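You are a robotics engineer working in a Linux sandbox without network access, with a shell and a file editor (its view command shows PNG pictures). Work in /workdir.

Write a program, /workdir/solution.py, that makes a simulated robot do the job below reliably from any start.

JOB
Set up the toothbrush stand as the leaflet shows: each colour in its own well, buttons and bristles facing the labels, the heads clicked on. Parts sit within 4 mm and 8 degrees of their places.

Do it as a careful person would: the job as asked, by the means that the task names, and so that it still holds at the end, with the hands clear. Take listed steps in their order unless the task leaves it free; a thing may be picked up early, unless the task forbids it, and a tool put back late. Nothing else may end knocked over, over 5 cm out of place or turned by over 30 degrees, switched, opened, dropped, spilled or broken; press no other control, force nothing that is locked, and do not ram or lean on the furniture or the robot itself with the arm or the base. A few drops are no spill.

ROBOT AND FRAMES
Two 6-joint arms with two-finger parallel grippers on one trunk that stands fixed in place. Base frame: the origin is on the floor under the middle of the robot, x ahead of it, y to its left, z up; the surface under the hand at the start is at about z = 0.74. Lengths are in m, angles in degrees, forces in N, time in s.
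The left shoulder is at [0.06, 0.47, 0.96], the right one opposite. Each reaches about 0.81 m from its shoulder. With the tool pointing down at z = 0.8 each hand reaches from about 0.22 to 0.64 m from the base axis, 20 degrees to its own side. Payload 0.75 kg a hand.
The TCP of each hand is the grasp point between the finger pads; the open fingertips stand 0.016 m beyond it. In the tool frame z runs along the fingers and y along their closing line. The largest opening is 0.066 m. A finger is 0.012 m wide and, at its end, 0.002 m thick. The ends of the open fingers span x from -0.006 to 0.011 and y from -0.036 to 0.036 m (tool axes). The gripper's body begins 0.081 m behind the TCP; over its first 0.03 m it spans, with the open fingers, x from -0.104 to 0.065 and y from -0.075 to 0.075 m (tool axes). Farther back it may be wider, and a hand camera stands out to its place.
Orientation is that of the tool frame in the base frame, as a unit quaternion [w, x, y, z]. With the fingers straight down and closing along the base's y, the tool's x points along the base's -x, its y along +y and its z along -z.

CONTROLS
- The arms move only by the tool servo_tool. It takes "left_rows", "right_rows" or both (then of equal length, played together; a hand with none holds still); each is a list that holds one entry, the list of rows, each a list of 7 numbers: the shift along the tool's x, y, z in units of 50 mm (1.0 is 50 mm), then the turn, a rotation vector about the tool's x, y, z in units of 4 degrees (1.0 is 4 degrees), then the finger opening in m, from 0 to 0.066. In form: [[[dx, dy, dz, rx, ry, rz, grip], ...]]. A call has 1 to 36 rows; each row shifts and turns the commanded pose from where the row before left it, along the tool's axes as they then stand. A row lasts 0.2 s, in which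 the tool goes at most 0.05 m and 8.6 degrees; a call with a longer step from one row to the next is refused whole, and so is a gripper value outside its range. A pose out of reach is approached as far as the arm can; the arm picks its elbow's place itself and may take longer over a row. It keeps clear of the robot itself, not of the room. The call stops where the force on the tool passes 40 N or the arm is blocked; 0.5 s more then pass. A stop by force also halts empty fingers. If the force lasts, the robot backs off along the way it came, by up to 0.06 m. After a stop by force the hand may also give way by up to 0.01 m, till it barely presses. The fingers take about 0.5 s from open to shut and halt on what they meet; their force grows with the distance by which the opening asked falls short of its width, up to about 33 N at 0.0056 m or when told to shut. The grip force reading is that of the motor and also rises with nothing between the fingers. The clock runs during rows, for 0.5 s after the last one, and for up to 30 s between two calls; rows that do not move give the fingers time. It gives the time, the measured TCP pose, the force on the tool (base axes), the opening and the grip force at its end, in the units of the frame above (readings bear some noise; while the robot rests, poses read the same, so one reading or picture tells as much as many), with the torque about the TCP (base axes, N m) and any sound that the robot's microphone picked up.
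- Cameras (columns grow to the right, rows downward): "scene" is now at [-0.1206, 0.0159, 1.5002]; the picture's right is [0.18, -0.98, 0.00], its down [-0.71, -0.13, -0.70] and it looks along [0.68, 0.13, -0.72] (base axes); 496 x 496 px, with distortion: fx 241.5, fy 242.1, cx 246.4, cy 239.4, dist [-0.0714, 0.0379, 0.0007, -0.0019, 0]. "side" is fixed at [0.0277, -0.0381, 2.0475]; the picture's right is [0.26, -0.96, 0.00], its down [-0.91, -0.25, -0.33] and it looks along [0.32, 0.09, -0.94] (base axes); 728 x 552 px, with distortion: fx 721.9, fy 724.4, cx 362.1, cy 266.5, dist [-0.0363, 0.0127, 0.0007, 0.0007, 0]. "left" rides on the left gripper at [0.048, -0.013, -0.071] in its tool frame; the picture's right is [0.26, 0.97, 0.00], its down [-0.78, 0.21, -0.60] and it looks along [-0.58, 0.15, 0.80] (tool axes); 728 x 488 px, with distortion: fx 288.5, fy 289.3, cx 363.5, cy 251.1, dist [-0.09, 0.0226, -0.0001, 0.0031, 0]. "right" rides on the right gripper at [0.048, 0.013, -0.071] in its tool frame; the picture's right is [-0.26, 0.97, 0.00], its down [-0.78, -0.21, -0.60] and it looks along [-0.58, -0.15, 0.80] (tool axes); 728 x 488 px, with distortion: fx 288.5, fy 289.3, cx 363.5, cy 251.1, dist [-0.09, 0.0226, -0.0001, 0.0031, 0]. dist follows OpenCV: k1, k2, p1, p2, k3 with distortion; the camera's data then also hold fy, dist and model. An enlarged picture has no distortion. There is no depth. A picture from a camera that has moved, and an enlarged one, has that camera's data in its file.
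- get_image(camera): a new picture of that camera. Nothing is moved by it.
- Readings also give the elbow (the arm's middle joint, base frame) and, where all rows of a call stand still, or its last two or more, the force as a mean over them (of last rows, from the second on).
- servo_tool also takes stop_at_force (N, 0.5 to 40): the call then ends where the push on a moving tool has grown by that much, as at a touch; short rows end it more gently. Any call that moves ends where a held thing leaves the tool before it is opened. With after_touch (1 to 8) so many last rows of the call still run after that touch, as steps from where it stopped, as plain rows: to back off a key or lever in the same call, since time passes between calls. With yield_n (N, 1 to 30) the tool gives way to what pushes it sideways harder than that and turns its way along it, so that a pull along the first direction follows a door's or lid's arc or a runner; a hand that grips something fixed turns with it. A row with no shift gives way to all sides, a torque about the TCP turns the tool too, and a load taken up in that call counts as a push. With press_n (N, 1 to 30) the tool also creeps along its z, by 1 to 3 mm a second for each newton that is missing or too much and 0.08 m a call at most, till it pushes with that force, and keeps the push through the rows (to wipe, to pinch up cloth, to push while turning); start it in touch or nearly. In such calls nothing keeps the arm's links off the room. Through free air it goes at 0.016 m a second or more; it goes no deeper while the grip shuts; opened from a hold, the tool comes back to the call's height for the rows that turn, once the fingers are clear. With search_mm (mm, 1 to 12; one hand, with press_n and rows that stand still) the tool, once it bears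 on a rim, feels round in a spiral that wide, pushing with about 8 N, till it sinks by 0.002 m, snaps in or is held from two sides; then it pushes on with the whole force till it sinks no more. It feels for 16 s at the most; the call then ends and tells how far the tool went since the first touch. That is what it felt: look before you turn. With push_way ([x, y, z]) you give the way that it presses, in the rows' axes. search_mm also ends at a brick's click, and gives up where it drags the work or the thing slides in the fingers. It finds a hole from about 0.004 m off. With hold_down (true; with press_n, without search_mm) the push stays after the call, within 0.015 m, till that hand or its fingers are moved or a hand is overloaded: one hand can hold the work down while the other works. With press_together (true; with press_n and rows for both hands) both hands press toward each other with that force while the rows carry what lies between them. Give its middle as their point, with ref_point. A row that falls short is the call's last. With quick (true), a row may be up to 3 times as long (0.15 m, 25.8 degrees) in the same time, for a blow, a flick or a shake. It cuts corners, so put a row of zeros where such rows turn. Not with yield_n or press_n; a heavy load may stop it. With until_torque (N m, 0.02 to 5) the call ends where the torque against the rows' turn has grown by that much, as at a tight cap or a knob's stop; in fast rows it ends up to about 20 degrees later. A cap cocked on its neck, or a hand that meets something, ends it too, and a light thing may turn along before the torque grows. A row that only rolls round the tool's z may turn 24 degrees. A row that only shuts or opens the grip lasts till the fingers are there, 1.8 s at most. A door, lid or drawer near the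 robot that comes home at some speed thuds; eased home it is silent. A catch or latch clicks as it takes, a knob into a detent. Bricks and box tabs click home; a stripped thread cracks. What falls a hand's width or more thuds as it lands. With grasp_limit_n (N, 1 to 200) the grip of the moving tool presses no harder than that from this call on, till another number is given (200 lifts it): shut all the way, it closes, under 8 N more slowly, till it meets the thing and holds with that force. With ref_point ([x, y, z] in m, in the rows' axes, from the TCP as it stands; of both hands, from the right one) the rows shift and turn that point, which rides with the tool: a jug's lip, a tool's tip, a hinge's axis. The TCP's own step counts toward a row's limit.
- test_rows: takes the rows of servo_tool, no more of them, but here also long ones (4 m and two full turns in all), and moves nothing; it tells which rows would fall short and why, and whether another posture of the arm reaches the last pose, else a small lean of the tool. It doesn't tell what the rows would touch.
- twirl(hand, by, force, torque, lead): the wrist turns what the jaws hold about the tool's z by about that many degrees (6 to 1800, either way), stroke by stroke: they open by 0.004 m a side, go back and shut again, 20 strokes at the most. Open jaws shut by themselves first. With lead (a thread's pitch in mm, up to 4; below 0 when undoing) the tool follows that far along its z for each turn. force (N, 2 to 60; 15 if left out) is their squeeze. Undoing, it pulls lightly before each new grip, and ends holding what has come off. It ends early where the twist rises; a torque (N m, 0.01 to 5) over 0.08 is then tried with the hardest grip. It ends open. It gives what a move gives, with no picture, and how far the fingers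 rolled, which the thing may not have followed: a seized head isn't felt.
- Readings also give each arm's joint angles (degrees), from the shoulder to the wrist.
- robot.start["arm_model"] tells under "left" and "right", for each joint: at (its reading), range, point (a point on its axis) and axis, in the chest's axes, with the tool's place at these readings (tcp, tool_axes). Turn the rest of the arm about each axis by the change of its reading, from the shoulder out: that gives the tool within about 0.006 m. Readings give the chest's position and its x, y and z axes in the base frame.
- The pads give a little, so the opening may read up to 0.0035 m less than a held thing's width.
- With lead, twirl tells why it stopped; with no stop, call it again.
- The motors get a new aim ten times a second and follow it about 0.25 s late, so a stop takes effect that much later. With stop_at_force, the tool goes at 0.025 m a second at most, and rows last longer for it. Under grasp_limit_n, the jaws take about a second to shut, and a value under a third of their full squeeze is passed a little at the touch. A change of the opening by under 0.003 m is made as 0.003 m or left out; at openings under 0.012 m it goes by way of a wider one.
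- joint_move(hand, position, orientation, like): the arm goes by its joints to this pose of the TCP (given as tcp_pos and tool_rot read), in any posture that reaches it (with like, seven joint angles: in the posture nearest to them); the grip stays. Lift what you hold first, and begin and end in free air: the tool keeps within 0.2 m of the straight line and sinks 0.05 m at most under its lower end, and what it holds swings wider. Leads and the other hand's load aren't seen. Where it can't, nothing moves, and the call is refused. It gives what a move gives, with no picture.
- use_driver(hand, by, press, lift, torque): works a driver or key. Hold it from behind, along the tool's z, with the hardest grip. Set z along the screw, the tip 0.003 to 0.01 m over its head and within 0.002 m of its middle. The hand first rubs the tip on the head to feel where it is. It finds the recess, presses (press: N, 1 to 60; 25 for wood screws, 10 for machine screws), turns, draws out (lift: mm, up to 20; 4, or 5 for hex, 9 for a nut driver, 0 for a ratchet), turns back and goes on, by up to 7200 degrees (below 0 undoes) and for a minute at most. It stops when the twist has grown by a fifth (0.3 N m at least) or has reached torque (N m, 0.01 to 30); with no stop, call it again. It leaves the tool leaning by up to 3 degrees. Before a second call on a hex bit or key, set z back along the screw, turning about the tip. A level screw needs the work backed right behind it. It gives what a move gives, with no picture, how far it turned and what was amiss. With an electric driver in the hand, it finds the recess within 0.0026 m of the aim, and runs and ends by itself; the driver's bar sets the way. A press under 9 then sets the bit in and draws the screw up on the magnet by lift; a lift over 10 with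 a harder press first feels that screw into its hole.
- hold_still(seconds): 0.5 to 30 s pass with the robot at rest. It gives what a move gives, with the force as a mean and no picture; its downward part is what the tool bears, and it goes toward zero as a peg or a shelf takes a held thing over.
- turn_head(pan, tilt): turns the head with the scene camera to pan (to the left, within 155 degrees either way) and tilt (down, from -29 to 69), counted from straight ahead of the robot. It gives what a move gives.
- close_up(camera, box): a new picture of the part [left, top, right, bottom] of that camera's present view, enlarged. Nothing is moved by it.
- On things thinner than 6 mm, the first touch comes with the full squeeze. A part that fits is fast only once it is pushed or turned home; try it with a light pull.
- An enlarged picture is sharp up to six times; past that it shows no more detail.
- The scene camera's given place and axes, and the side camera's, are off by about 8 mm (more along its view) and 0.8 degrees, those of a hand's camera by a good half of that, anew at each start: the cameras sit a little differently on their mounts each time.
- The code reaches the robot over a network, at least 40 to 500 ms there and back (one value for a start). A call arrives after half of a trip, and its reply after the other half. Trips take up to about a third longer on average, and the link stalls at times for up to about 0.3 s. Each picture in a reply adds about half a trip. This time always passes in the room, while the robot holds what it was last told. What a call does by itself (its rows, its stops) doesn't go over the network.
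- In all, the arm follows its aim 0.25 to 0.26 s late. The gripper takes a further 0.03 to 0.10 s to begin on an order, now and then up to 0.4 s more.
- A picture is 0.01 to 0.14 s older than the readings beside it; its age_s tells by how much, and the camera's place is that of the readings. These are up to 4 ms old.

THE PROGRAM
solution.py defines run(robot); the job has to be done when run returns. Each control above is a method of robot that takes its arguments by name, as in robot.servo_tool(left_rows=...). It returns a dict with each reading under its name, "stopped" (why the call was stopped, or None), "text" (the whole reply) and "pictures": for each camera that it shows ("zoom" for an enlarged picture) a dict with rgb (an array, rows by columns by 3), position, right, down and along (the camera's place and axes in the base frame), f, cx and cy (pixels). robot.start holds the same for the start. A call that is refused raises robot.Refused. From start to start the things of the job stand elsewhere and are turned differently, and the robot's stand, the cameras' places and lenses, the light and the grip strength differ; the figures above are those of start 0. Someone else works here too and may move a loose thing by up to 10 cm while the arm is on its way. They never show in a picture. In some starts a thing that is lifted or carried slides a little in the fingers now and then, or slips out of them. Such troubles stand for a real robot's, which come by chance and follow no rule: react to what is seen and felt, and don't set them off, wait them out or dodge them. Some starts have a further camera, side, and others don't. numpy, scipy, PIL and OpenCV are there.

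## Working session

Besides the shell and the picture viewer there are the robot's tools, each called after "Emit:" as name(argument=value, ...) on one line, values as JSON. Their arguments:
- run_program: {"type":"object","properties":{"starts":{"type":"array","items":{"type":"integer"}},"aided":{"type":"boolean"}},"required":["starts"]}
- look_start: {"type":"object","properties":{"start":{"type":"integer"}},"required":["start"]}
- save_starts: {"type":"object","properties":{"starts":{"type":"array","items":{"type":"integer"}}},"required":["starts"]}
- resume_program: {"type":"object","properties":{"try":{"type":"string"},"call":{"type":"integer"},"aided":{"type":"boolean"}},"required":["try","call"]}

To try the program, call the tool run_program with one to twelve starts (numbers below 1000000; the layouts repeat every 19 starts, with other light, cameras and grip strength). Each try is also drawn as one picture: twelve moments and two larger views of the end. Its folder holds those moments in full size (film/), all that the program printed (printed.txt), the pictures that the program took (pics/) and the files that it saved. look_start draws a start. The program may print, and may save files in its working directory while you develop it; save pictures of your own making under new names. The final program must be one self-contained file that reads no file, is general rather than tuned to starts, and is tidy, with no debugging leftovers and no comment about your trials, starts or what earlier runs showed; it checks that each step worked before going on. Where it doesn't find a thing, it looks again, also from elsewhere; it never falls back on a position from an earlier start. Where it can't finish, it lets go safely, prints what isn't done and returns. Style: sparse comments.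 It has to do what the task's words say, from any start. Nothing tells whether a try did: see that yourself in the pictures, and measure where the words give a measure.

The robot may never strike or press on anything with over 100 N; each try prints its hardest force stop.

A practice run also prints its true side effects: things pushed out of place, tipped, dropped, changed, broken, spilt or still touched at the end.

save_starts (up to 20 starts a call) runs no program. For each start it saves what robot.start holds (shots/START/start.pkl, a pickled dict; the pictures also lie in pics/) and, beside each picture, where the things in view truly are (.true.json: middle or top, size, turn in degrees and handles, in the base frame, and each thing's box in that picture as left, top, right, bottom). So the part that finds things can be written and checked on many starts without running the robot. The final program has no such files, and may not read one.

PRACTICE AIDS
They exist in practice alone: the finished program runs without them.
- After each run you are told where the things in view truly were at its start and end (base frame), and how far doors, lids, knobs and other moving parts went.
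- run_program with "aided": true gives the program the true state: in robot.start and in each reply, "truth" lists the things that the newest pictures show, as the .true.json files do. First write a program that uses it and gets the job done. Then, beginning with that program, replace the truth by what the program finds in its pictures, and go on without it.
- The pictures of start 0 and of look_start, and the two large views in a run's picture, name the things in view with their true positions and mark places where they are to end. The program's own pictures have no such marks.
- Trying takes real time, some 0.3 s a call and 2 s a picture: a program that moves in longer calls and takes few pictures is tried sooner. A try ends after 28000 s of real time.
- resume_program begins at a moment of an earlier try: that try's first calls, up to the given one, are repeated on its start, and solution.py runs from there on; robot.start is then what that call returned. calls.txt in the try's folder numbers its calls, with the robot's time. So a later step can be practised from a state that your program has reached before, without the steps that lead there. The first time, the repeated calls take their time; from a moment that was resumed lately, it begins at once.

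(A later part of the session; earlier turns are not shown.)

```bash
cd /workdir && cat src/a_geometry.py src/b_shapes.py src/c_belief.py
```

```text
"""Sets up the toothbrush stand in the leaflet's order: timer, handles, rings, heads, hoods.

One Kalman filter holds the arms' joint offsets, the cameras' mounts and the pose of every thing.
It is fed by fitting the things' outlines to the edges in the pictures. Grips and paths are planned
against that model, and each step is checked by sight before the next one begins.
"""
import itertools
from collections import namedtuple

import cv2
import numpy as np
from scipy.sparse.csgraph import dijkstra
from scipy.spatial.transform import Rotation

MM = 0.001
TABLE = 0.74
X, Y, Z = np.eye(3)


class Setback(Exception):
    """A step did not work out."""


class Missing(Setback):
    """A search came to nothing."""


class Lost(Setback):
    """A thing is not where it was thought to be."""

    def __init__(self, thing):
        super().__init__(f"the {thing.name} is not where it was")
        self.thing = thing


# ---------------------------------------------------------------- geometry

def norm(v):
    return np.linalg.norm(v, axis=-1)


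def unit(v):
    v = np.asarray(v, float)
    return v / np.maximum(norm(v), 1e-12)[..., None]


def wrap(degrees):
    return (degrees + 180) % 360 - 180


def turn(axis, degrees):
    angle = np.radians(degrees)
    i, j = (axis + 1) % 3, (axis + 2) % 3
    T = np.zeros(np.shape(angle) + (4, 4))
    T[..., axis, axis] = T[..., 3, 3] = 1
    T[..., i, i] = T[..., j, j] = np.cos(angle)
    T[..., j, i], T[..., i, j] = np.sin(angle), -np.sin(angle)
    return T


def shift(x=0.0, y=0.0, z=0.0):
    offset = np.stack(np.broadcast_arrays(x, y, z), -1)
    T = np.broadcast_to(np.eye(4), offset.shape[:-1] + (4, 4)).copy()
    T[..., :3, 3] = offset
    return T


def frame(rotation, position):
    T = shift(*position)
    T[:3, :3] = rotation
    return T


def inv(T):
    out = T.copy()
    out[..., :3, :3] = np.swapaxes(T[..., :3, :3], -1, -2)
    out[..., :3, 3] = -(out[..., :3, :3] @ T[..., :3, 3:])[..., 0]
    return out


def apply(T, points):
    points = np.asarray(points, float)
    offset = T[..., :3, 3] if points.ndim == 1 else T[..., None, :3, 3]
    return points @ np.swapaxes(T[..., :3, :3], -1, -2) + offset


def exp(step):
    return frame(Rotation.from_rotvec(step[3:]).as_matrix(), step[:3])


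def log(T):
    return np.r_[T[:3, 3], Rotation.from_matrix(T[:3, :3]).as_rotvec()]


def adjoint(T):
    R = T[:3, :3]
    return np.block([[R, np.cross(T[:3, 3], R.T).T], [np.zeros((3, 3)), R]])


def heading(v):
    return np.degrees(np.arctan2(v[..., 1], v[..., 0]))


def yaw(T):
    return heading(T[..., :3, 0])


def place(T):
    return T[..., :3, 3]


def lean(T):
    return np.degrees(np.arccos(np.clip(T[..., 2, 2], -1, 1)))


def spread(mm, degrees):
    """Covariance of a pose from the standard deviations of its shifts and turns."""
    return np.diag(np.r_[np.ones(3) * mm * MM, np.radians(np.ones(3) * degrees)] ** 2)


# ---------------------------------------------------------------- the arm's build

UPPER_ARM = np.array([0.06, 0.0, 0.3])
FOREARM = 0.3
HAND = 0.1997
JOINT_AXES = (2, 1, 1, 2, 1, 2)
JOINT_LOW = np.array([-110, -70, 24, -160, 11, -168])
JOINT_HIGH = np.array([110, 66, 160, 160, 120, 168])
WIDEST = 0.066


def forward(q):
    """Frames of the six joints and of the tool, from the shoulder."""
    steps = (None, None, shift(*UPPER_ARM), shift(z=FOREARM), None, None)
    T, frames = np.eye(4), []
    for i, (axis, step) in enumerate(zip(JOINT_AXES, steps)):
        T = (T if step is None else T @ step) @ turn(axis, q[..., i])
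        frames.append(T)
    return frames + [T @ shift(z=HAND)]


def inverse(T):
    """Joint angles for a tool pose; the elbow comes out straight where it is out of reach."""
    wrist = T[..., :3, 3] - HAND * T[..., :3, 2]
    upper, crook = norm(UPPER_ARM), np.arctan2(UPPER_ARM[0], UPPER_ARM[2])
    bend = np.arccos(np.clip((norm(wrist) ** 2 - upper ** 2 - FOREARM ** 2) / (2 * upper * FOREARM), -1, 1))
    rise = np.arctan2(norm(wrist[..., :2]), wrist[..., 2])
    rise = rise - np.arctan2(FOREARM * np.sin(bend), upper + FOREARM * np.cos(bend))
    waist, shoulder, elbow = heading(wrist), np.degrees(rise - crook), np.degrees(bend + crook)
    M = inv(turn(2, waist) @ turn(1, shoulder + elbow)) @ T
    twist = np.degrees(np.arctan2(M[..., 2, 1], -M[..., 2, 0]))
    return np.stack([waist, shoulder, elbow, heading(M[..., :3, 2]), lean(M), twist], -1)


def blend(a, b, share):
    """Postures between two, in which the tool swings round the vertical rather than tumbling."""
    q = a + share[:, None] * (b - a)
    tools = forward(np.array([a, b]))[-1]
    azimuth = heading(tools[:, :3, 1]) - 90
    swing, level = wrap(azimuth - [a[0], b[0]]), turn(2, -azimuth) @ tools
    T = turn(2, q[:, 0] + swing[0] + share * (swing[1] - swing[0])) @ level[0]
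    T[:, :3, :3] = T[:, :3, :3] @ Rotation.from_rotvec(share[:, None] * log(inv(level[0]) @ level[1])[3:]).as_matrix()
    T[:, :3, 3] = place(forward(q)[3]) + HAND * T[:, :3, 2]
    return inverse(T)


def twists(frames):
    """Each joint's motion per radian, as columns (velocity at the origin, turn)."""
    axes = np.array([T[:3, axis] for T, axis in zip(frames, JOINT_AXES)])
    return np.c_[np.cross([T[:3, 3] for T in frames[:6]], axes), axes].T


def finger_balls():
    """Balls (x, y, z, radius in mm) that fill the finger on the +y side of a shut gripper."""
    balls = []
    for back in (1, 4, 8, 13, 19, 26, 35, 46, 59):
        radius = 0.9 + 0.17 * back
        low, high = -3 - 0.4 * back + radius, 9 + (0.2 if back < 50 else 0.3) * back - radius
        balls += [(x, 0.107 * back + radius, 16 - back, radius) for x in np.linspace(low, high, 3 + (back < 20))]
    return balls + [(x, 24, z, 18) for x in (-10, 8) for z in (-62, -80)]


FINGER = np.array(finger_balls()) * MM
PALM = np.array([(x, y, -94, 14) for x in (-20, 0, 20) for y in range(-63, 64, 21)]
                + [(-10, 0, -120, 36), (0, 0, -160, 38), (0, 0, -200, 38),
                   (-55, 0, -125, 24), (-88, 0, -112, 33)]) * MM
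LENS_BALLS = np.array([(53, -14, -80, 17), (32, -8, -86, 9)]) * MM
FOREARM_BALLS = np.array([(0, 0, z, 36) for z in range(0, 280, 45)]) * MM
UPPER_ARM_BALLS = np.array([(0, 0, z, 48) for z in range(0, 301, 60)]) * MM


# ---------------------------------------------------------------- shapes
# Sizes are in mm, with the origin in the middle of a thing's foot and its front towards -y.
# An outline has a row for each edge point: place, tangent, outward direction, paint, gain.

def tint(*rgb):
    return unit(np.array(rgb) - np.mean(rgb))


PAINT = {"pink": tint(165, 80, 120), "blue": tint(30, 85, 160), "green": tint(35, 125, 50),
         "orange": tint(150, 75, 20), "wood": tint(180, 140, 85), "clear": tint(95, 108, 114),
         "light": unit([1, 1, 1]), "dark": -unit([1, 1, 1]), "plain": np.zeros(3)}
COLOURS = ("pink", "blue", "green")
WELLS = (-78, -26, 26, 78)
WELL_Y, WELL_FLOOR, TIMER_FLOOR, STAND_TOP = 4, 6, 10, 26
LABEL_HALF, LABEL_FRONT, LABEL_BACK, LABEL_Z = 19.88, -33.45, -20.55, 26.5
PEGS, BLOCK_TOP = (-45, 0, 45), 10
SHOULDER, SHAFT_TIP, HEAD_SEAT = 150, 182, 159
HEAD_TRAVEL = 14 * MM
LEAFLET_SLOPE = turn(0, -28)


def edge_rows(points, tangent, outward, paint, gain=1.0):
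    rows = np.empty((len(points), 13))
    for k, column in enumerate((points, tangent, outward, PAINT[paint])):
        rows[:, 3 * k:3 * k + 3] = column
    rows[:, 12] = gain
    return rows


def line(a, b, outward, paint, step=5.0, gain=1.0):
    a, b = np.array(a, float), np.array(b, float)
    count = max(1, round(norm(b - a) / step))
    return edge_rows(a + (b - a) * (np.arange(count)[:, None] + 0.5) / count, b - a, outward, paint, gain)


def rectangle(x0, x1, y0, y1, z, paint, step=5.0):
    return np.vstack([line((x0, y, z), (x1, y, z), way * Y, paint, step) for y, way in ((y0, -1), (y1, 1))]
                     + [line((x, y0, z), (x, y1, z), way * X, paint, step) for x, way in ((x0, -1), (x1, 1))])


def moved(T, rows):
    rows = rows.copy()
    rows[:, :9] = (rows[:, :9].reshape(-1, 3) @ T[:3, :3].T).reshape(-1, 9)
    rows[:, :3] += T[:3, 3]
    return rows


def spokes(angles):
    return np.c_[np.cos(angles), np.sin(angles), np.zeros(len(angles))]


def lathe(eye, profile, step=3.0, gain=1.0):
    """Silhouette and paint borders of a body turned about z; profile: (radius, z, paint up to the next)."""
    corners = np.array([p[:2] for p in profile], float)
    along = unit(np.diff(corners, axis=0))
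    normals = along[:, ::-1] * [1, -1]
    distance, towards = max(norm(eye[:2]), 1e-6), np.arctan2(eye[1], eye[0])
    angles = np.radians(np.arange(7.5, 360, 15))
    out = spokes(towards + angles)
    facing = (normals[:, :1] * (distance * np.cos(angles) - corners[:-1, :1])
              + normals[:, 1:] * (eye[2] - corners[:-1, 1:]))
    rows = [np.empty((0, 13))]
    for i, (r, z, paint) in enumerate(profile[:-1]):
        if paint is None:
            continue
        (r2, z2), (nr, nz) = corners[i + 1], normals[i]
        cosine = (r - nz * (eye[2] - z) / nr) / distance if nr > 1e-6 else 2
        if abs(cosine) < 1 and abs(z2 - z) > 2:
            for side in spokes(towards + np.arccos(cosine) * np.array([-1, 1])):
                rows.append(line(side * r + Z * z, side * r2 + Z * z2, side * nr + Z * nz, paint, step, gain))
        before = profile[i - 1][2] if i else None
        if before is None:
            continue
        points, tangent = out * r + Z * z, np.cross(Z, out)
        if along[i - 1] @ normals[i] > 0.1:
            rim = (facing[i - 1] * facing[i] < 0) & (np.arange(len(out)) % (1 + (r < 7)) == 0)
            blend = normals[i - 1] * abs(facing[i])[:, None] + normals[i] * abs(facing[i - 1])[:, None]
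            rows.append(edge_rows(points, tangent, out * blend[:, :1] + Z * blend[:, 1:], paint, gain)[rim])
        elif before != paint:
            seen = np.minimum(facing[i - 1], facing[i]) > 0.25 * distance
            way, colour = (1, before) if paint == "plain" else (-1, paint)
            rows.append(edge_rows(points, tangent, way * Z, colour, gain)[seen])
    return np.vstack(rows)


def slab(eye, half_x, half_y, bottom, top, corner, fillet, paint, step):
    """Silhouette of a flat box with rounded edges, along its straight stretches."""
    rows = []
    for out, half, length in ((X, half_x, half_y), (-X, half_x, half_y), (Y, half_y, half_x), (-Y, half_y, half_x)):
        along = np.cross(Z, out)
        near = eye @ out > half
        centre = out * (half - fillet) + Z * (bottom + fillet if near else top - fillet)
        normal = unit(np.cross(along, eye - centre))
        normal *= np.sign(normal @ (out + (-Z if near else Z)))
        middle, reach = centre + normal * fillet, along * (length - corner)
        rows.append(line(middle - reach, middle + reach, normal, paint, step))
    return np.vstack(rows)


def stand_outline(eye, _):
    rows = [slab(eye, 112, 40, 2.9, STAND_TOP, 13, 0.5, "light", 8)]
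    for x in WELLS:
        rows.append(rectangle(x - LABEL_HALF, x + LABEL_HALF, LABEL_FRONT, LABEL_BACK, LABEL_Z, "dark", 5.5))
        out = spokes(np.arctan2(eye[1] - WELL_Y, eye[0] - x) + np.radians(np.linspace(-65, 65, 9)))
        radius = 13.35 if x == WELLS[3] else 15.1
        rows.append(edge_rows(out * radius + [x, WELL_Y, STAND_TOP], np.cross(Z, out), out, "dark"))
    return np.vstack(rows)


def block_outline(eye, _):
    return slab(eye, 70, 22, 0, BLOCK_TOP, 4, 1, "wood", 5)


def leaflet_outline(eye, _):
    board = rectangle(-210, 210, 0, 297, 0, "light", 20)
    return moved(shift(y=-96) @ LEAFLET_SLOPE @ turn(0, 90), board)


def handle_outline(eye, handle):
    colour = handle.colour
    rows = [lathe(eye, [(0, 0, "plain"), (13, 0, "plain"), (14, 1, "plain"), (14.05, 29.1, colour), (13.3, 71, colour),
                        (14.05, 119.1, "plain"), (14, 149.2, "plain"), (13.4, 149.8, "plain"), (6, 149.8, "plain"),
                        (6, 156, None), (2.5, 158, "plain"), (2.5, 178.5, "plain"), (1.25, 182, "plain"),
                        (0, 182, None)], 3.5)]
    for side in (-1, 1):
        if handle.faced and unit((eye - [4.7 * side, -14, 0])[:2]) @ unit([0.35 * side, -1]) > 0.45:
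            rows += [line((4.73 * side, -13.55, 94), (4.73 * side, -13.55, 111), -side * X, colour, 2.5),
                     line((0.65 * side, -14.8, 99), (0.65 * side, -14.8, 105), side * X, "dark", 2),
                     line((2.57 * side, -14.1, 125), (2.57 * side, -14.1, 137), side * X, "dark", 4)]
    return np.vstack(rows)


def timer_outline(eye, _):
    return lathe(eye, [(0, 0, "orange"), (12.05, 0, "orange"), (12.05, 22, "orange"), (11.8, 22, "plain"),
                       (11.8, 72, "orange"), (12.05, 72, "orange"), (12.05, 81.2, "orange"), (11.3, 82, "orange"),
                       (0, 82, None)], 2.5)


def ring_outline(eye, ring):
    colour = ring.colour
    return lathe(eye, [(6.45, 0, colour), (11.47, 0.1, colour), (11.47, 8.3, colour), (10.9, 8.85, colour),
                       (7.75, 8.85, "plain"), (6.45, 7.55, "plain"), (6.45, 0, None)], 2.0)


def head_outline(eye, _):
    stem = lathe(eye, [(0, 0, "plain"), (7.05, 0, "plain"), (7.05, 22.9, "plain"), (4, 34.3, "plain"),
                       (3.2, 57, None)], 2.0)
    T = shift(z=65.2) @ turn(0, 90)
    disc = lathe(apply(inv(T), eye), [(0, -3.1, "plain"), (5.25, -3.1, "plain"), (6.5, -1.85, "plain"),
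                                      (6.5, 2.5, "plain"), (5.2, 2.5, "blue"), (5.2, 9, "blue"), (0, 9, None)], 2.0)
    return np.vstack([stem, moved(T, disc)])


def hood_outline(eye, _):
    return lathe(eye, [(0, 0, "plain"), (14.12, 0, "plain"), (14.08, 87.2, "plain"), (11.55, 90.2, "plain"),
                       (0, 90.2, None)], 3.0, gain=3.0)


def finger_outline(opening):
    rows = []
    for side in (-1, 1):
        tip, heel = np.array([8.06, side * opening / 2, 15.35]), np.array([-1.6, side * (opening / 2 - 0.2), 14.9])
        outer = tip + side * 1.76 * Y
        rows += [line(tip, heel, Z, "dark", 1.2),
                 line(heel, heel + 30 * np.array([-0.374, side * 0.107, -1]), -X - side * Y, "dark", 1.2),
                 line(outer, outer + 25 * np.array([0.197, side * 0.448, -1]), Z + side * Y, "dark", 1.2)]
    return np.vstack(rows)


def prism(half_x, half_y, corner, low, high, T=np.eye(4)):
    """An upright solid with a rounded rectangle for its section."""
    T = T @ shift(z=(low + high) / 2)
    T[:3, 3] *= MM
    return T, np.array([half_x - corner, half_y - corner, (high - low) / 2, corner]) * MM


def rod(radius, low, high):
    return prism(radius, radius, radius, low, high)


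OUTLINES = {"stand": stand_outline, "block": block_outline, "leaflet": leaflet_outline, "handle": handle_outline,
            "timer": timer_outline, "ring": ring_outline, "head": head_outline, "hood": hood_outline}
SOLIDS = {
    "stand": [prism(112, 40, 12, 0, STAND_TOP)],
    "block": [prism(70, 22, 1, 0, BLOCK_TOP)] + [prism(2.5, 2.5, 2.5, 10, 20, shift(x=x)) for x in PEGS],
    "leaflet": [prism(210, 20, 1, 0, 297, shift(y=-96) @ LEAFLET_SLOPE @ shift(y=20))],
    "handle": [rod(13.7, 0, SHOULDER), rod(6, SHOULDER, 158), rod(2.5, 158, SHAFT_TIP)],
    "timer": [rod(12, 0, 82)],
    "ring": [rod(11.5, 0, 9)],
    "head": [rod(7, 0, 23), rod(3.5, 23, 59), prism(5.6, 5.6, 5.6, -3, 9, shift(z=65.2) @ turn(0, 90))],
    "hood": [rod(14, 0, 90)],
}
HEIGHT = {"stand": 26, "block": 10, "leaflet": 265, "handle": 182, "timer": 82, "ring": 9, "head": 72, "hood": 90}
RADIUS = {"handle": 14, "timer": 12, "ring": 11.5, "head": 7, "hood": 14}


# ---------------------------------------------------------------- the filter

class Belief:
    """Kalman filter over the small errors of many six-fold unknowns."""

    SIZE = 6 * 32

    def __init__(self):
        self.P = np.zeros((self.SIZE, self.SIZE))
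        self.members = []

    def enrol(self, member):
        self.members.append(member)
        return slice(6 * len(self.members) - 6, 6 * len(self.members))

    def fade(self, slot, keep, noise):
        self.P[slot] *= keep
        self.P[:, slot] *= keep
        self.P[slot, slot] += noise

    def relate(self, viewer, node):
        """The node's pose as the viewer has it, and how that hangs on the unknowns."""
        (A, JA), (B, JB) = viewer.locate(), node.locate()
        return inv(A) @ B, adjoint(inv(B)) @ (JB - JA)

    def correct(self, H, weight, pull):
        PH = self.P @ H.T
        gain = PH @ np.linalg.inv(np.eye(6) + weight @ H @ PH)
        step = gain @ pull
        self.P -= gain @ weight @ PH.T
        self.P = (self.P + self.P.T) / 2
        for member in self.members:
            member.nudge(step[member.slot])


class Offsets:
    """How far six joints truly stand from their readings, in degrees."""

    def __init__(self, belief, degrees):
        self.belief, self.slot = belief, belief.enrol(self)
        self.value, self.cov = np.zeros(6), np.diag(np.radians(degrees) ** 2)
        self.fade(0)

    def fade(self, keep):
        self.value *= keep
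        self.belief.fade(self.slot, keep, (1 - keep ** 2) * self.cov)

    def nudge(self, step):
        self.value += np.degrees(step)


class Node:
    """A frame with an uncertain pose on its parent (or in the room)."""

    def __init__(self, belief, parent=None, T=np.eye(4), cov=0):
        self.belief, self.slot = belief, belief.enrol(self)
        self.put(parent, T, cov)

    def put(self, parent, T, cov):
        self.parent, self.T = parent, T
        self.belief.fade(self.slot, 0, cov)

    def loosen(self, cov):
        self.belief.fade(self.slot, 1, cov)

    def nudge(self, step):
        self.T = self.T @ exp(step)

    @property
    def pose(self):
        return self.T if self.parent is None else self.parent.pose @ self.T

    def locate(self):
        T, J = (np.eye(4), np.zeros((6, Belief.SIZE))) if self.parent is None else self.parent.locate()
        T = T @ self.T
        J[:, self.slot] += adjoint(T)
        return T, J


LIFT = 25 * MM


class Thing(Node):
    def __init__(self, table, kind, colour=None):
        super().__init__(table.belief, table)
        self.kind, self.colour = kind, colour
        self.name = f"{colour} {kind}" if colour else kind
        self.height = HEIGHT[kind] * MM
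        self.found, self.faced, self.strayed = False, kind != "handle", False
        self.slack, self.lift, self.tries = 0, LIFT, 0

    @property
    def known(self):
        return self.found and (self.parent.known if isinstance(self.parent, Thing) else True)

    def rest(self, parent, T, cov, slack, lift=LIFT):
        """Notes where it now is, how far it might stray from there, and how high it has to go to come free."""
        self.put(parent, T, cov)
        self.found, self.slack, self.lift = True, slack, lift

    def outline(self, eye):
        rows = OUTLINES[self.kind](eye / MM, self)
        rows[:, :3] *= MM
        return rows

    def solids(self, pose=None):
        pose = self.pose if pose is None else pose
        return [(pose @ T, size) for T, size in SOLIDS[self.kind]]

    def corners(self):
        signs = np.array(list(itertools.product((-1, 1), repeat=3)))
        return np.vstack([apply(T, signs * (size[:3] + [size[3], size[3], 0])) for T, size in self.solids()])

    def balls(self):
        """Balls along a part's axis, in its own frame."""
        radius = RADIUS[self.kind] * MM
        if self.kind == "ring":
            return np.c_[spokes(np.arange(8) * np.pi / 4) * 6.5 * MM + Z * 4.5 * MM, np.full(8, 4.5 * MM)]
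        z = np.linspace(0.7 * radius, self.height - 0.7 * radius, round(self.height / radius))
        return np.c_[0 * z, 0 * z, z, np.full(len(z), radius)]


def distance(points, solids, reach):
    """Signed distance of each point from the nearest solid, as far as `reach`."""
    flat = points.reshape(-1, 3)
    x, y, z = np.ascontiguousarray(flat.T, np.float32)
    nearest = np.full(len(flat), reach)
    for T, size in solids:
        half = abs(T[:3, :3]) @ (size[:3] + [size[3], size[3], 0]) + reach
        low, high = (T[:3, 3] - half).astype(np.float32), (T[:3, 3] + half).astype(np.float32)
        close = np.flatnonzero((z < high[2]) & (x > low[0]) & (x < high[0]) & (y > low[1]) & (y < high[1]))
        if len(close):
            p = abs((flat[close] - T[:3, 3]) @ T[:3, :3]) - size[:3]
            across = np.hypot(np.maximum(p[:, 0], 0), np.maximum(p[:, 1], 0)) - size[3]
            across += np.minimum(np.maximum(p[:, 0], p[:, 1]), 0)
            outside = np.hypot(np.maximum(across, 0), np.maximum(p[:, 2], 0))
            nearest[close] = np.minimum(nearest[close], outside + np.minimum(np.maximum(across, p[:, 2]), 0))
    return nearest.reshape(points.shape[:-1])


def clearance(balls, solids):
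    """The least gap between each set of balls and the solids."""
    return (distance(balls[..., :3], solids, 0.08) - balls[..., 3]).min(-1)


def in_sight(eye, points, solids, balls):
    """Which points the eye sees past the solids and balls."""
    length = norm(eye - points)
    rays = (eye - points) / length[:, None]
    steps = np.r_[1.5, 3, 5, 8, 12, np.arange(17, 320, 8)] * MM
    samples = points[:, None] + rays[:, None] * np.minimum(steps, length[:, None])[..., None]
    seen = distance(samples, solids, MM).min(1) > -0.7 * MM
    offset = balls[:, :3] - points[:, None]
    reach = np.clip((offset * rays[:, None]).sum(-1), 0, length[:, None])
    return seen & (norm(offset - reach[..., None] * rays[:, None]) > balls[:, 3] + MM).all(1)
```

```bash
cd /workdir && cat src/d_vision.py src/e_arm.py
```

```text
# ---------------------------------------------------------------- vision

EDGE_CONTRAST = 12.0
RANDOM = np.random.default_rng(0)


def told_pose(data):
    u, _, v = np.linalg.svd(np.c_[data["right"], data["down"], data["along"]])
    return frame(u @ v, data["position"])


class Camera(Node):
    def __init__(self, belief, name, data, parent, T, cov):
        super().__init__(belief, parent, T, cov)
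        self.name = name
        self.lens = np.array([[data["f"], 0, data["cx"]], [0, data["f"], data["cy"]], [0, 0, 1]])
        self.size = np.array(data["rgb"].shape[1::-1], float)
        rgb = data["rgb"].reshape(-1, 3).astype(float)
        rgb = rgb[(rgb.min(1) > 45) & (rgb.max(1) < 240)]
        self.balance = 1 / np.median(rgb / rgb.mean(1, keepdims=True), axis=0)

    def box(self, points, pad=0.012):
        """The part of the view that holds these points of the room."""
        p = apply(inv(self.pose), points)
        p[:, 2] = np.maximum(p[:, 2], 0.03)
        xy = p[:, :2] / p[:, 2:]
        xy /= (1 + 0.12 * np.minimum(norm(xy), 1.5) ** 2)[:, None] ** 0.6
        uv, margin = xy * self.lens[0, 0] + self.lens[:2, 2], pad * self.lens[0, 0] / p[:, 2:]
        low, high = np.clip((uv - margin).min(0), 0, self.size), np.clip((uv + margin).max(0), 0, self.size)
        half = self.size / 2 * np.clip(((high - low) / self.size).max(), 1 / 6, 0.99)
        middle = np.clip((low + high) / 2, half + 1, self.size - half - 1)
        return [int(round(v)) for v in (*(middle - half), *(middle + half))]


class Picture:
    """An enlarged picture, which has no distortion."""

    def __init__(self, camera, data):
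        self.camera, self.f, self.centre = camera, data["f"], np.array([data["cx"], data["cy"]])
        self.image = cv2.GaussianBlur((data["rgb"] * camera.balance).astype(np.float32), (0, 0), 0.8)
        self.size = np.array(self.image.shape[1::-1])
        self.levels = {}

    def pixels(self, points):
        return points[..., :2] / np.maximum(points[..., 2:], 0.01) * self.f + self.centre

    def holds(self, uv):
        return ((uv > 3) & (uv < self.size - 4)).all(-1)

    def at(self, image, points):
        at = np.clip(self.pixels(points).round().astype(int), 0, self.size - 1)
        return image[at[..., 1], at[..., 0]]

    def colours(self, uv):
        grid = uv.reshape(len(uv), -1, 2).astype(np.float32)
        found = cv2.remap(self.image, grid, None, cv2.INTER_LINEAR, borderMode=cv2.BORDER_REPLICATE)
        return found.reshape(uv.shape[:-1] + (3,))

    def normals(self, T, rows):
        """Pixels of an outline at pose T before the camera, its outward normals, and the pixels' derivatives."""
        p = apply(T, rows[:, :3])
        lens = np.zeros((len(p), 2, 3))
        lens[:, 0, 0] = lens[:, 1, 1] = 1
        lens[:, :, 2] = -p[:, :2] / p[:, 2:]
        lens = (lens * self.f / p[:, 2:, None]) @ T[:3, :3]
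        normal = unit((lens @ rows[:, 3:6, None])[..., 0])[:, ::-1] * [1, -1]
        normal *= np.sign(((lens @ rows[:, 6:9, None])[..., 0] * normal).sum(1))[:, None]
        return self.pixels(p), normal, np.concatenate([lens, np.cross(rows[:, None, :3], lens)], -1)

    def evidence(self, uv, normal, rows, blur):
        """How well, from 0 to 1, the picture shows each edge at these pixels, when blurred by so many pixels."""
        level = int(np.clip(round(np.log2(max(blur, 1))), 0, 4))
        if level not in self.levels:
            image = self.image
            for _ in range(level):
                image = cv2.pyrDown(image)
            image = cv2.GaussianBlur(image, (0, 0), 0.7)
            self.levels[level] = np.stack([cv2.Sobel(image, -1, 1 - k, k, scale=0.3) for k in (0, 1)], 2)
        slopes = self.levels[level]
        at = np.clip(np.round(uv / 2 ** level).astype(int), 0, np.array(slopes.shape[1::-1]) - 1)
        slope = slopes[at[..., 1], at[..., 0]]
        n = normal.astype(np.float32)[..., None]
        across = slope[..., 0, :] * n[:, 0] + slope[..., 1, :] * n[:, 1]
        along = slope[..., 0, :] * n[:, 1] - slope[..., 1, :] * n[:, 0]
        strength = np.maximum(response(across, rows) - np.maximum(response(along, rows), response(-along, rows)), 0)
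        return strength / (strength + 0.6) * self.holds(uv)


def response(slope, rows):
    """Strength of an outward colour slope as the edge of each row's paint."""
    paint = rows[:, 9:12].astype(np.float32)
    painted = np.maximum(-np.einsum("...ij,ij->...i", slope, paint), 0)
    plain = np.sqrt(np.einsum("...j,...j->...", slope, slope))
    return np.where(paint.any(1), painted, plain) * (rows[:, 12] / EDGE_CONTRAST).astype(np.float32)


class Fit:
    """Fits an outline to a picture, from the pose T before the camera and its covariance."""

    def __init__(self, picture, outline, T, cov):
        self.picture, self.outline, self.expected, self.T = picture, outline, T, T
        self.cov = cov + spread(0.02, 0.005)
        self.prior = np.linalg.inv(self.cov)
        self.quality = self.count = self.surprise = 0
        self.rows = outline(T)
        if len(self.rows) >= 10:
            self.search()
            self.rows = outline(self.T)
        if len(self.rows) >= 10:
            self.refine()
            self.refine()

    def search(self):
        cov = self.cov
        for _ in range(7):
            rows = self.rows[::1 + len(self.rows) // 130]
            uv, normal, J = self.picture.normals(self.T, rows)
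            across = (normal[:, None] @ J)[:, 0]
            scatter = np.sqrt(np.percentile(((across @ cov) * across).sum(1), 70))
            if scatter < 0.8:
                break
            steps = RANDOM.standard_normal((1200, 6)) @ np.linalg.cholesky(cov).T
            steps[0] = 0
            total = steps + log(inv(self.expected) @ self.T)
            shown = self.picture.evidence(uv + np.moveaxis(J @ steps.T, 2, 0), normal, rows, scatter / 3)
            score = 60 * shown.mean(1) - 0.5 * ((total @ self.prior) * total).sum(1)
            best = steps[np.argsort(-score)[:25]]
            self.T = self.T @ exp(best[np.argmin(norm((best[:5] - np.median(best[:5], 0)) @ across.T))])
            cov = 0.8 * np.cov(best.T) + 0.08 * cov

    def refine(self):
        rows, reach = self.rows, 6
        uv, normal, J = self.picture.normals(self.T, rows)
        J = (normal[:, None] @ J)[:, 0]
        tangent, steps = normal[:, ::-1] * [1, -1], np.arange(-reach - 1, reach + 2)
        grid = (uv[:, None, None] + normal[:, None, None] * steps[:, None, None]
                + tangent[:, None, None] * np.array([-2.4, -1.2, 0, 1.2, 2.4])[:, None])
        profile = self.picture.colours(grid).mean(2)
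        strength = response(np.swapaxes(profile[:, 2:] - profile[:, :-2], 0, 1), rows).T
        left, middle, right = strength[:, :-2], strength[:, 1:-1], strength[:, 2:]
        peak = (middle >= left) & (middle > right) & (middle > 0.35)
        place = steps[2:-2] + 0.5 * (left - right) / np.minimum(left - 2 * middle + right, -1e-6)
        merit = peak * middle / (middle + 1)
        start, step, each = log(inv(self.expected) @ self.T), np.zeros(6), np.arange(len(rows))
        for width in (2.5, 1.6, 1.0, 0.7, 0.7):
            likely = merit / (1 + ((place - (J @ step)[:, None]) / width) ** 2) ** 2
            chosen = likely.argmax(1)
            found, trust = place[each, chosen], likely[each, chosen] / 0.5 ** 2
            weight = J.T @ (J * trust[:, None])
            step = np.linalg.solve(weight + self.prior, J.T @ (trust * found) - self.prior @ start)
        self.miss = np.where(peak[each, chosen], found - J @ step, np.inf)
        self.count = int((abs(self.miss) < 1.2).sum())
        self.quality = self.count / len(rows)
        self.weight, self.pull = weight, J.T @ (trust * found) + weight @ start
        self.T = self.T @ exp(step)
        self.surprise = (start + step) @ self.prior @ (start + step)

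    def merit(self):
        return self.quality - self.surprise / 300

    def tell(self, belief, H):
        """Passes the fit on to the filter, allowing for errors that all its edges share."""
        middle = self.rows[:, :3].mean(0)
        ray = apply(inv(self.T), np.zeros(3)) - middle
        size = np.sqrt(((self.rows[:, :3] - middle) ** 2).sum(1).mean())
        blur = np.hypot(0.08 * MM, 0.25 * norm(ray) / self.picture.f)
        shared = spread(blur / MM, np.degrees(1.5 * blur / size))
        shared[:3, :3] += np.outer(ray, ray) * (blur / size) ** 2
        A = adjoint(shift(*middle))
        damp = np.linalg.inv(np.eye(6) + self.weight @ A @ shared @ A.T)
        belief.correct(H, damp @ self.weight, damp @ self.pull)


# ---------------------------------------------------------------- the arms

# The command has to lead a joint by its sag plus its friction; both grow with the torque that it bears.
SAG = np.array([0, -0.21, -0.105, -0.75, -0.35, 0])
FRICTION = np.array([0.12, 0.52, 0.28, 0.13, 0.19, 0.13])
LOAD_FRICTION = np.array([0, 0.09, 0, 0, 0, 0])
STIFFNESS = np.array([43, 265, 227, 78, 95, 10.4])
MASSES = ((1, 0.2, 0.8), (2, 0.18, 0.73), (4, 0.1, 0.7))


class Arm:
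    def __init__(self, cell, side):
        self.cell, self.side, self.sign = cell, side, 1 if side == "left" else -1
        belief, start = cell.belief, cell.robot.start
        self.mount = shift(0.06, self.sign * 0.47, 0.96)
        self.base = Node(belief, None, self.mount, spread(1.0, 0.05))
        self.offsets = Offsets(belief, [2.2, 0.5, 0.5, 2.2, 2.2, 2.2])
        self.drift = Offsets(belief, [0.08] * 6)
        self.tool = Node(belief, self, cov=spread(0.4, 0.2))

        along = unit([-0.5768, self.sign * 0.1533, 0.8023])
        down = unit(np.cross(along, [self.sign * 0.2564, 0.9666, 0]))
        self.lens = frame(np.c_[np.cross(down, along), down, along], [0.048, -self.sign * 0.0127, -0.071])
        data = start["pictures"][side]
        self.camera = Camera(belief, side, data, self.tool, self.lens, spread(np.array([3, 3, 5]), 0.4))
        self.lens_bias = (told_pose(data) @ inv(self.lens))[:3, 3] - start[side + "_tcp_pos"]

        self.q = self.part = self.hold = self.retreat = None
        self.read(start)
        self.aim, self.opening, self.calibrated, self.claims = self.q, WIDEST, False, []
        self.way, self.learnt = np.zeros(6, int), np.zeros((3, 6))
        self.home = inverse(inv(self.mount) @ shift(0.40, self.sign * 0.55, 1.12) @ slant(self.sign * 14, 45))

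    def read(self, reply):
        w, *xyz = reply[self.side + "_tool_rot"]
        self.width = reply[self.side + "_gripper_width"]
        self.note(frame(Rotation.from_quat([*xyz, w]).as_matrix(), reply[self.side + "_tcp_pos"]))

    def read_picture(self, data):
        self.note(shift(*-self.lens_bias) @ told_pose(data) @ inv(self.lens))

    def note(self, reading):
        q = inverse(inv(self.mount) @ reading)
        if self.q is not None:
            self.drift.fade(0.95 * np.exp(-norm(q - self.q) / 40))
        self.q = q

    def frames(self, q):
        return [self.base.T @ T for T in forward(q + self.offsets.value + self.drift.value)]

    @property
    def pose(self):
        return self.frames(self.q)[-1]

    def locate(self):
        frames, J = self.frames(self.q), self.base.locate()[1]
        J[:, self.offsets.slot] = J[:, self.drift.slot] = twists(frames)
        return frames[-1], J

    def tool_at(self, q):
        return self.frames(q)[-1] @ self.tool.T

    def solve(self, tool):
        """The joint readings at which the tool truly has this pose."""
        return inverse(inv(self.base.T) @ tool @ inv(self.tool.T)) - self.offsets.value - self.drift.value

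    def balls(self, q=None, opening=None, part=None, lens=True):
        """Balls that fill the arm at q, the fingers first, with the part that it carries."""
        frames = self.frames(self.q if q is None else q)
        tool = frames[-1] @ self.tool.T
        finger = FINGER + [0, (self.width if opening is None else opening) / 2, 0, 0]
        hand = [finger, finger * [1, -1, 1, 1], PALM] + [LENS_BALLS * [1, self.sign, 1, 1]] * lens
        groups = [(tool, np.vstack(hand)), (frames[2], FOREARM_BALLS), (frames[1], UPPER_ARM_BALLS)]
        if part is not None:
            groups.append((tool @ part.T, part.balls()))
        centres = np.concatenate([apply(T, balls[:, :3]) for T, balls in groups], -2)
        radii = np.concatenate([balls[:, 3:] for _, balls in groups])
        return np.concatenate([centres, np.broadcast_to(radii, centres.shape[:-1] + (1,))], -1)

    def lead(self, q):
        frames = forward(q)
        J, torque = twists(frames), np.zeros(6)
        for link, reach, mass in MASSES:
            centre = apply(frames[link], Z * reach)
            torque[:link + 1] += (J.T @ np.r_[-Z, np.cross(centre, -Z)])[:link + 1] * 9.81 * mass
        return SAG * torque + self.way * (FRICTION + LOAD_FRICTION * abs(torque)) + self.learnt[self.way, range(6)]

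    def steer(self, step, least=0.02):
        self.way = np.where(abs(step) > least, np.sign(step), self.way).astype(int)

    def learn(self, q):
        self.learnt[self.way, range(6)] += 0.45 * np.clip(q - self.q, -0.6, 0.6)
        self.learnt = np.clip(self.learnt, -1.2, 1.2)

    def send(self, aims, rest=1, **options):
        rows, T = [], forward(self.aim)[-1]
        for goal in forward(np.reshape(aims, (-1, 6)))[-1]:
            step, T = log(inv(T) @ goal), goal
            parts = int(max(norm(step[:3]) / 0.045, np.degrees(norm(step[3:])) / 8)) + 1
            for k in range(parts):
                ahead = Rotation.from_rotvec(-step[3:] * k / parts).apply(step[:3])
                rows.append([*(ahead / 0.05 / parts), *(np.degrees(step[3:]) / 4 / parts)])
        rows = [[float(v) for v in (*row, self.opening)] for row in rows + [[0] * 6] * rest]
        if len(aims):
            self.aim = aims[-1]
        for first in range(0, len(rows), 36):
            if not self.drive("servo_tool", **{self.side + "_rows": [rows[first:first + 36]]}, **options):
                return False
        return True

    def drive(self, control, **arguments):
        stopped = self.cell.call(control, **arguments)["stopped"]
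        if stopped:
            self.aim = self.q
        if self.part is not None and self.width < (2 * RADIUS[self.part.kind] - 5.5) * MM:
            part, self.part, self.claims = self.part, None, []
            raise Lost(part)
        return not stopped

    def follow(self, path, pace=0.03, **options):
        """Goes through these joint readings, by at most `pace` metres a row and easing at both ends."""
        corners = np.array([self.q, *path])
        fine = np.vstack([np.linspace(a, b, int(abs(b - a).max()) + 1, endpoint=False)
                          for a, b in zip(corners, corners[1:])] + [corners[-1]])
        marks = apply(forward(fine)[-1], [[0, 0, 0], [0.2, 0, 0], [0, 0, -HAND], [0, 0, 0.1]])
        run = np.r_[0, np.cumsum(norm(np.diff(marks, axis=0)).max(1) + 1e-9)]
        stops = [min(0.001, run[-1] / 2)]
        while stops[-1] < run[-1]:
            stops.append(stops[-1] + min(pace, 0.004 + 0.45 * min(stops[-1], run[-1] - stops[-1])))
        stops = np.array(stops) * run[-1] / stops[-1]
        qs = np.array([np.interp(stops, run, joint) for joint in fine.T]).T
        aims = []
        for before, q, after in zip([self.q, *qs], qs, [*qs[1:], qs[-1]]):
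            self.steer(after - q if len(aims) == 0 else q - before)
            aims.append(q + self.lead(q))
        return self.send(aims, **options)

    def line(self, tool, pace=0.012, **options):
        """Takes the tool straight to this pose."""
        start = self.tool.pose
        step = log(inv(start) @ tool)
        count = int(norm(step[:3]) / 0.01) + 1
        path = self.solve(np.array([start @ exp(step * (k + 1) / count) for k in range(count)]))
        return self.follow(path, pace, **options)

    def jump(self, aim):
        """A short move by the joints, which also pins down the commanded pose."""
        T = self.mount @ forward(aim)[-1]
        *xyz, w = Rotation.from_matrix(T[:3, :3]).as_quat().tolist()
        like = np.insert(aim * [-self.sign, 1, 1, -self.sign, 1, -self.sign], 2, 0)
        before, self.aim = self.aim, aim
        try:
            self.drive("joint_move", hand=self.side, position=place(T).tolist(), orientation=[w, *xyz], like=like.tolist())
        except self.cell.robot.Refused:
            self.aim = before
            self.send([aim])

    def arrive(self, q):
        self.jump(q + self.lead(q))
        self.learn(q)

    def glide(self, tool):
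        """A short, straight move in free air."""
        if not self.line(tool):
            raise Setback(f"the {self.side} hand met something")
        self.learn(self.solve(tool))

    def creep(self, tools, free):
        """Goes from the first of these close poses through the others by the joints, which is steadier than rows."""
        path = self.solve(tools)
        for before, q in zip(path, path[1:]):
            self.steer(q - before)
            self.jump(q + self.lead(q))
            if free:
                self.learn(q)

    def settle(self, tool, point, sideways, upwards=1.5 * MM):
        """Trims the pose in free air till `point` (in the tool's frame) is where it should be."""
        q = self.solve(tool)
        for _ in range(5):
            miss = apply(tool, point) - apply(self.tool.pose, point)
            if norm(miss[:2]) < sideways and abs(miss[2]) < upwards:
                return
            self.steer(q - self.q, np.array([0.06, 0.2, 0.2, 0.25, 0.25, 0.3]))
            self.send([q + self.lead(q)])
            self.learn(q)

    def push(self, tool, point, force, trim):
        """Winds the joints up so that, at this pose, `point` bears straight down with this force."""
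        q = self.solve(tool)
        frames = self.frames(q)
        torque = twists(frames).T @ np.r_[-Z, np.cross(apply(tool, point), -Z)] * force
        return self.send([q + self.lead(q) + np.degrees(torque / STIFFNESS) + trim], rest=2)

    def grip(self, opening, **options):
        self.opening = float(np.clip(opening, 0, WIDEST))
        self.send([], rest=3, **options)


def slant(azimuth, tilt):
    """The tool pointing down, tilted outwards along the azimuth, with its camera beneath."""
    return turn(2, azimuth) @ turn(1, 180 - np.asarray(tilt, float))
```

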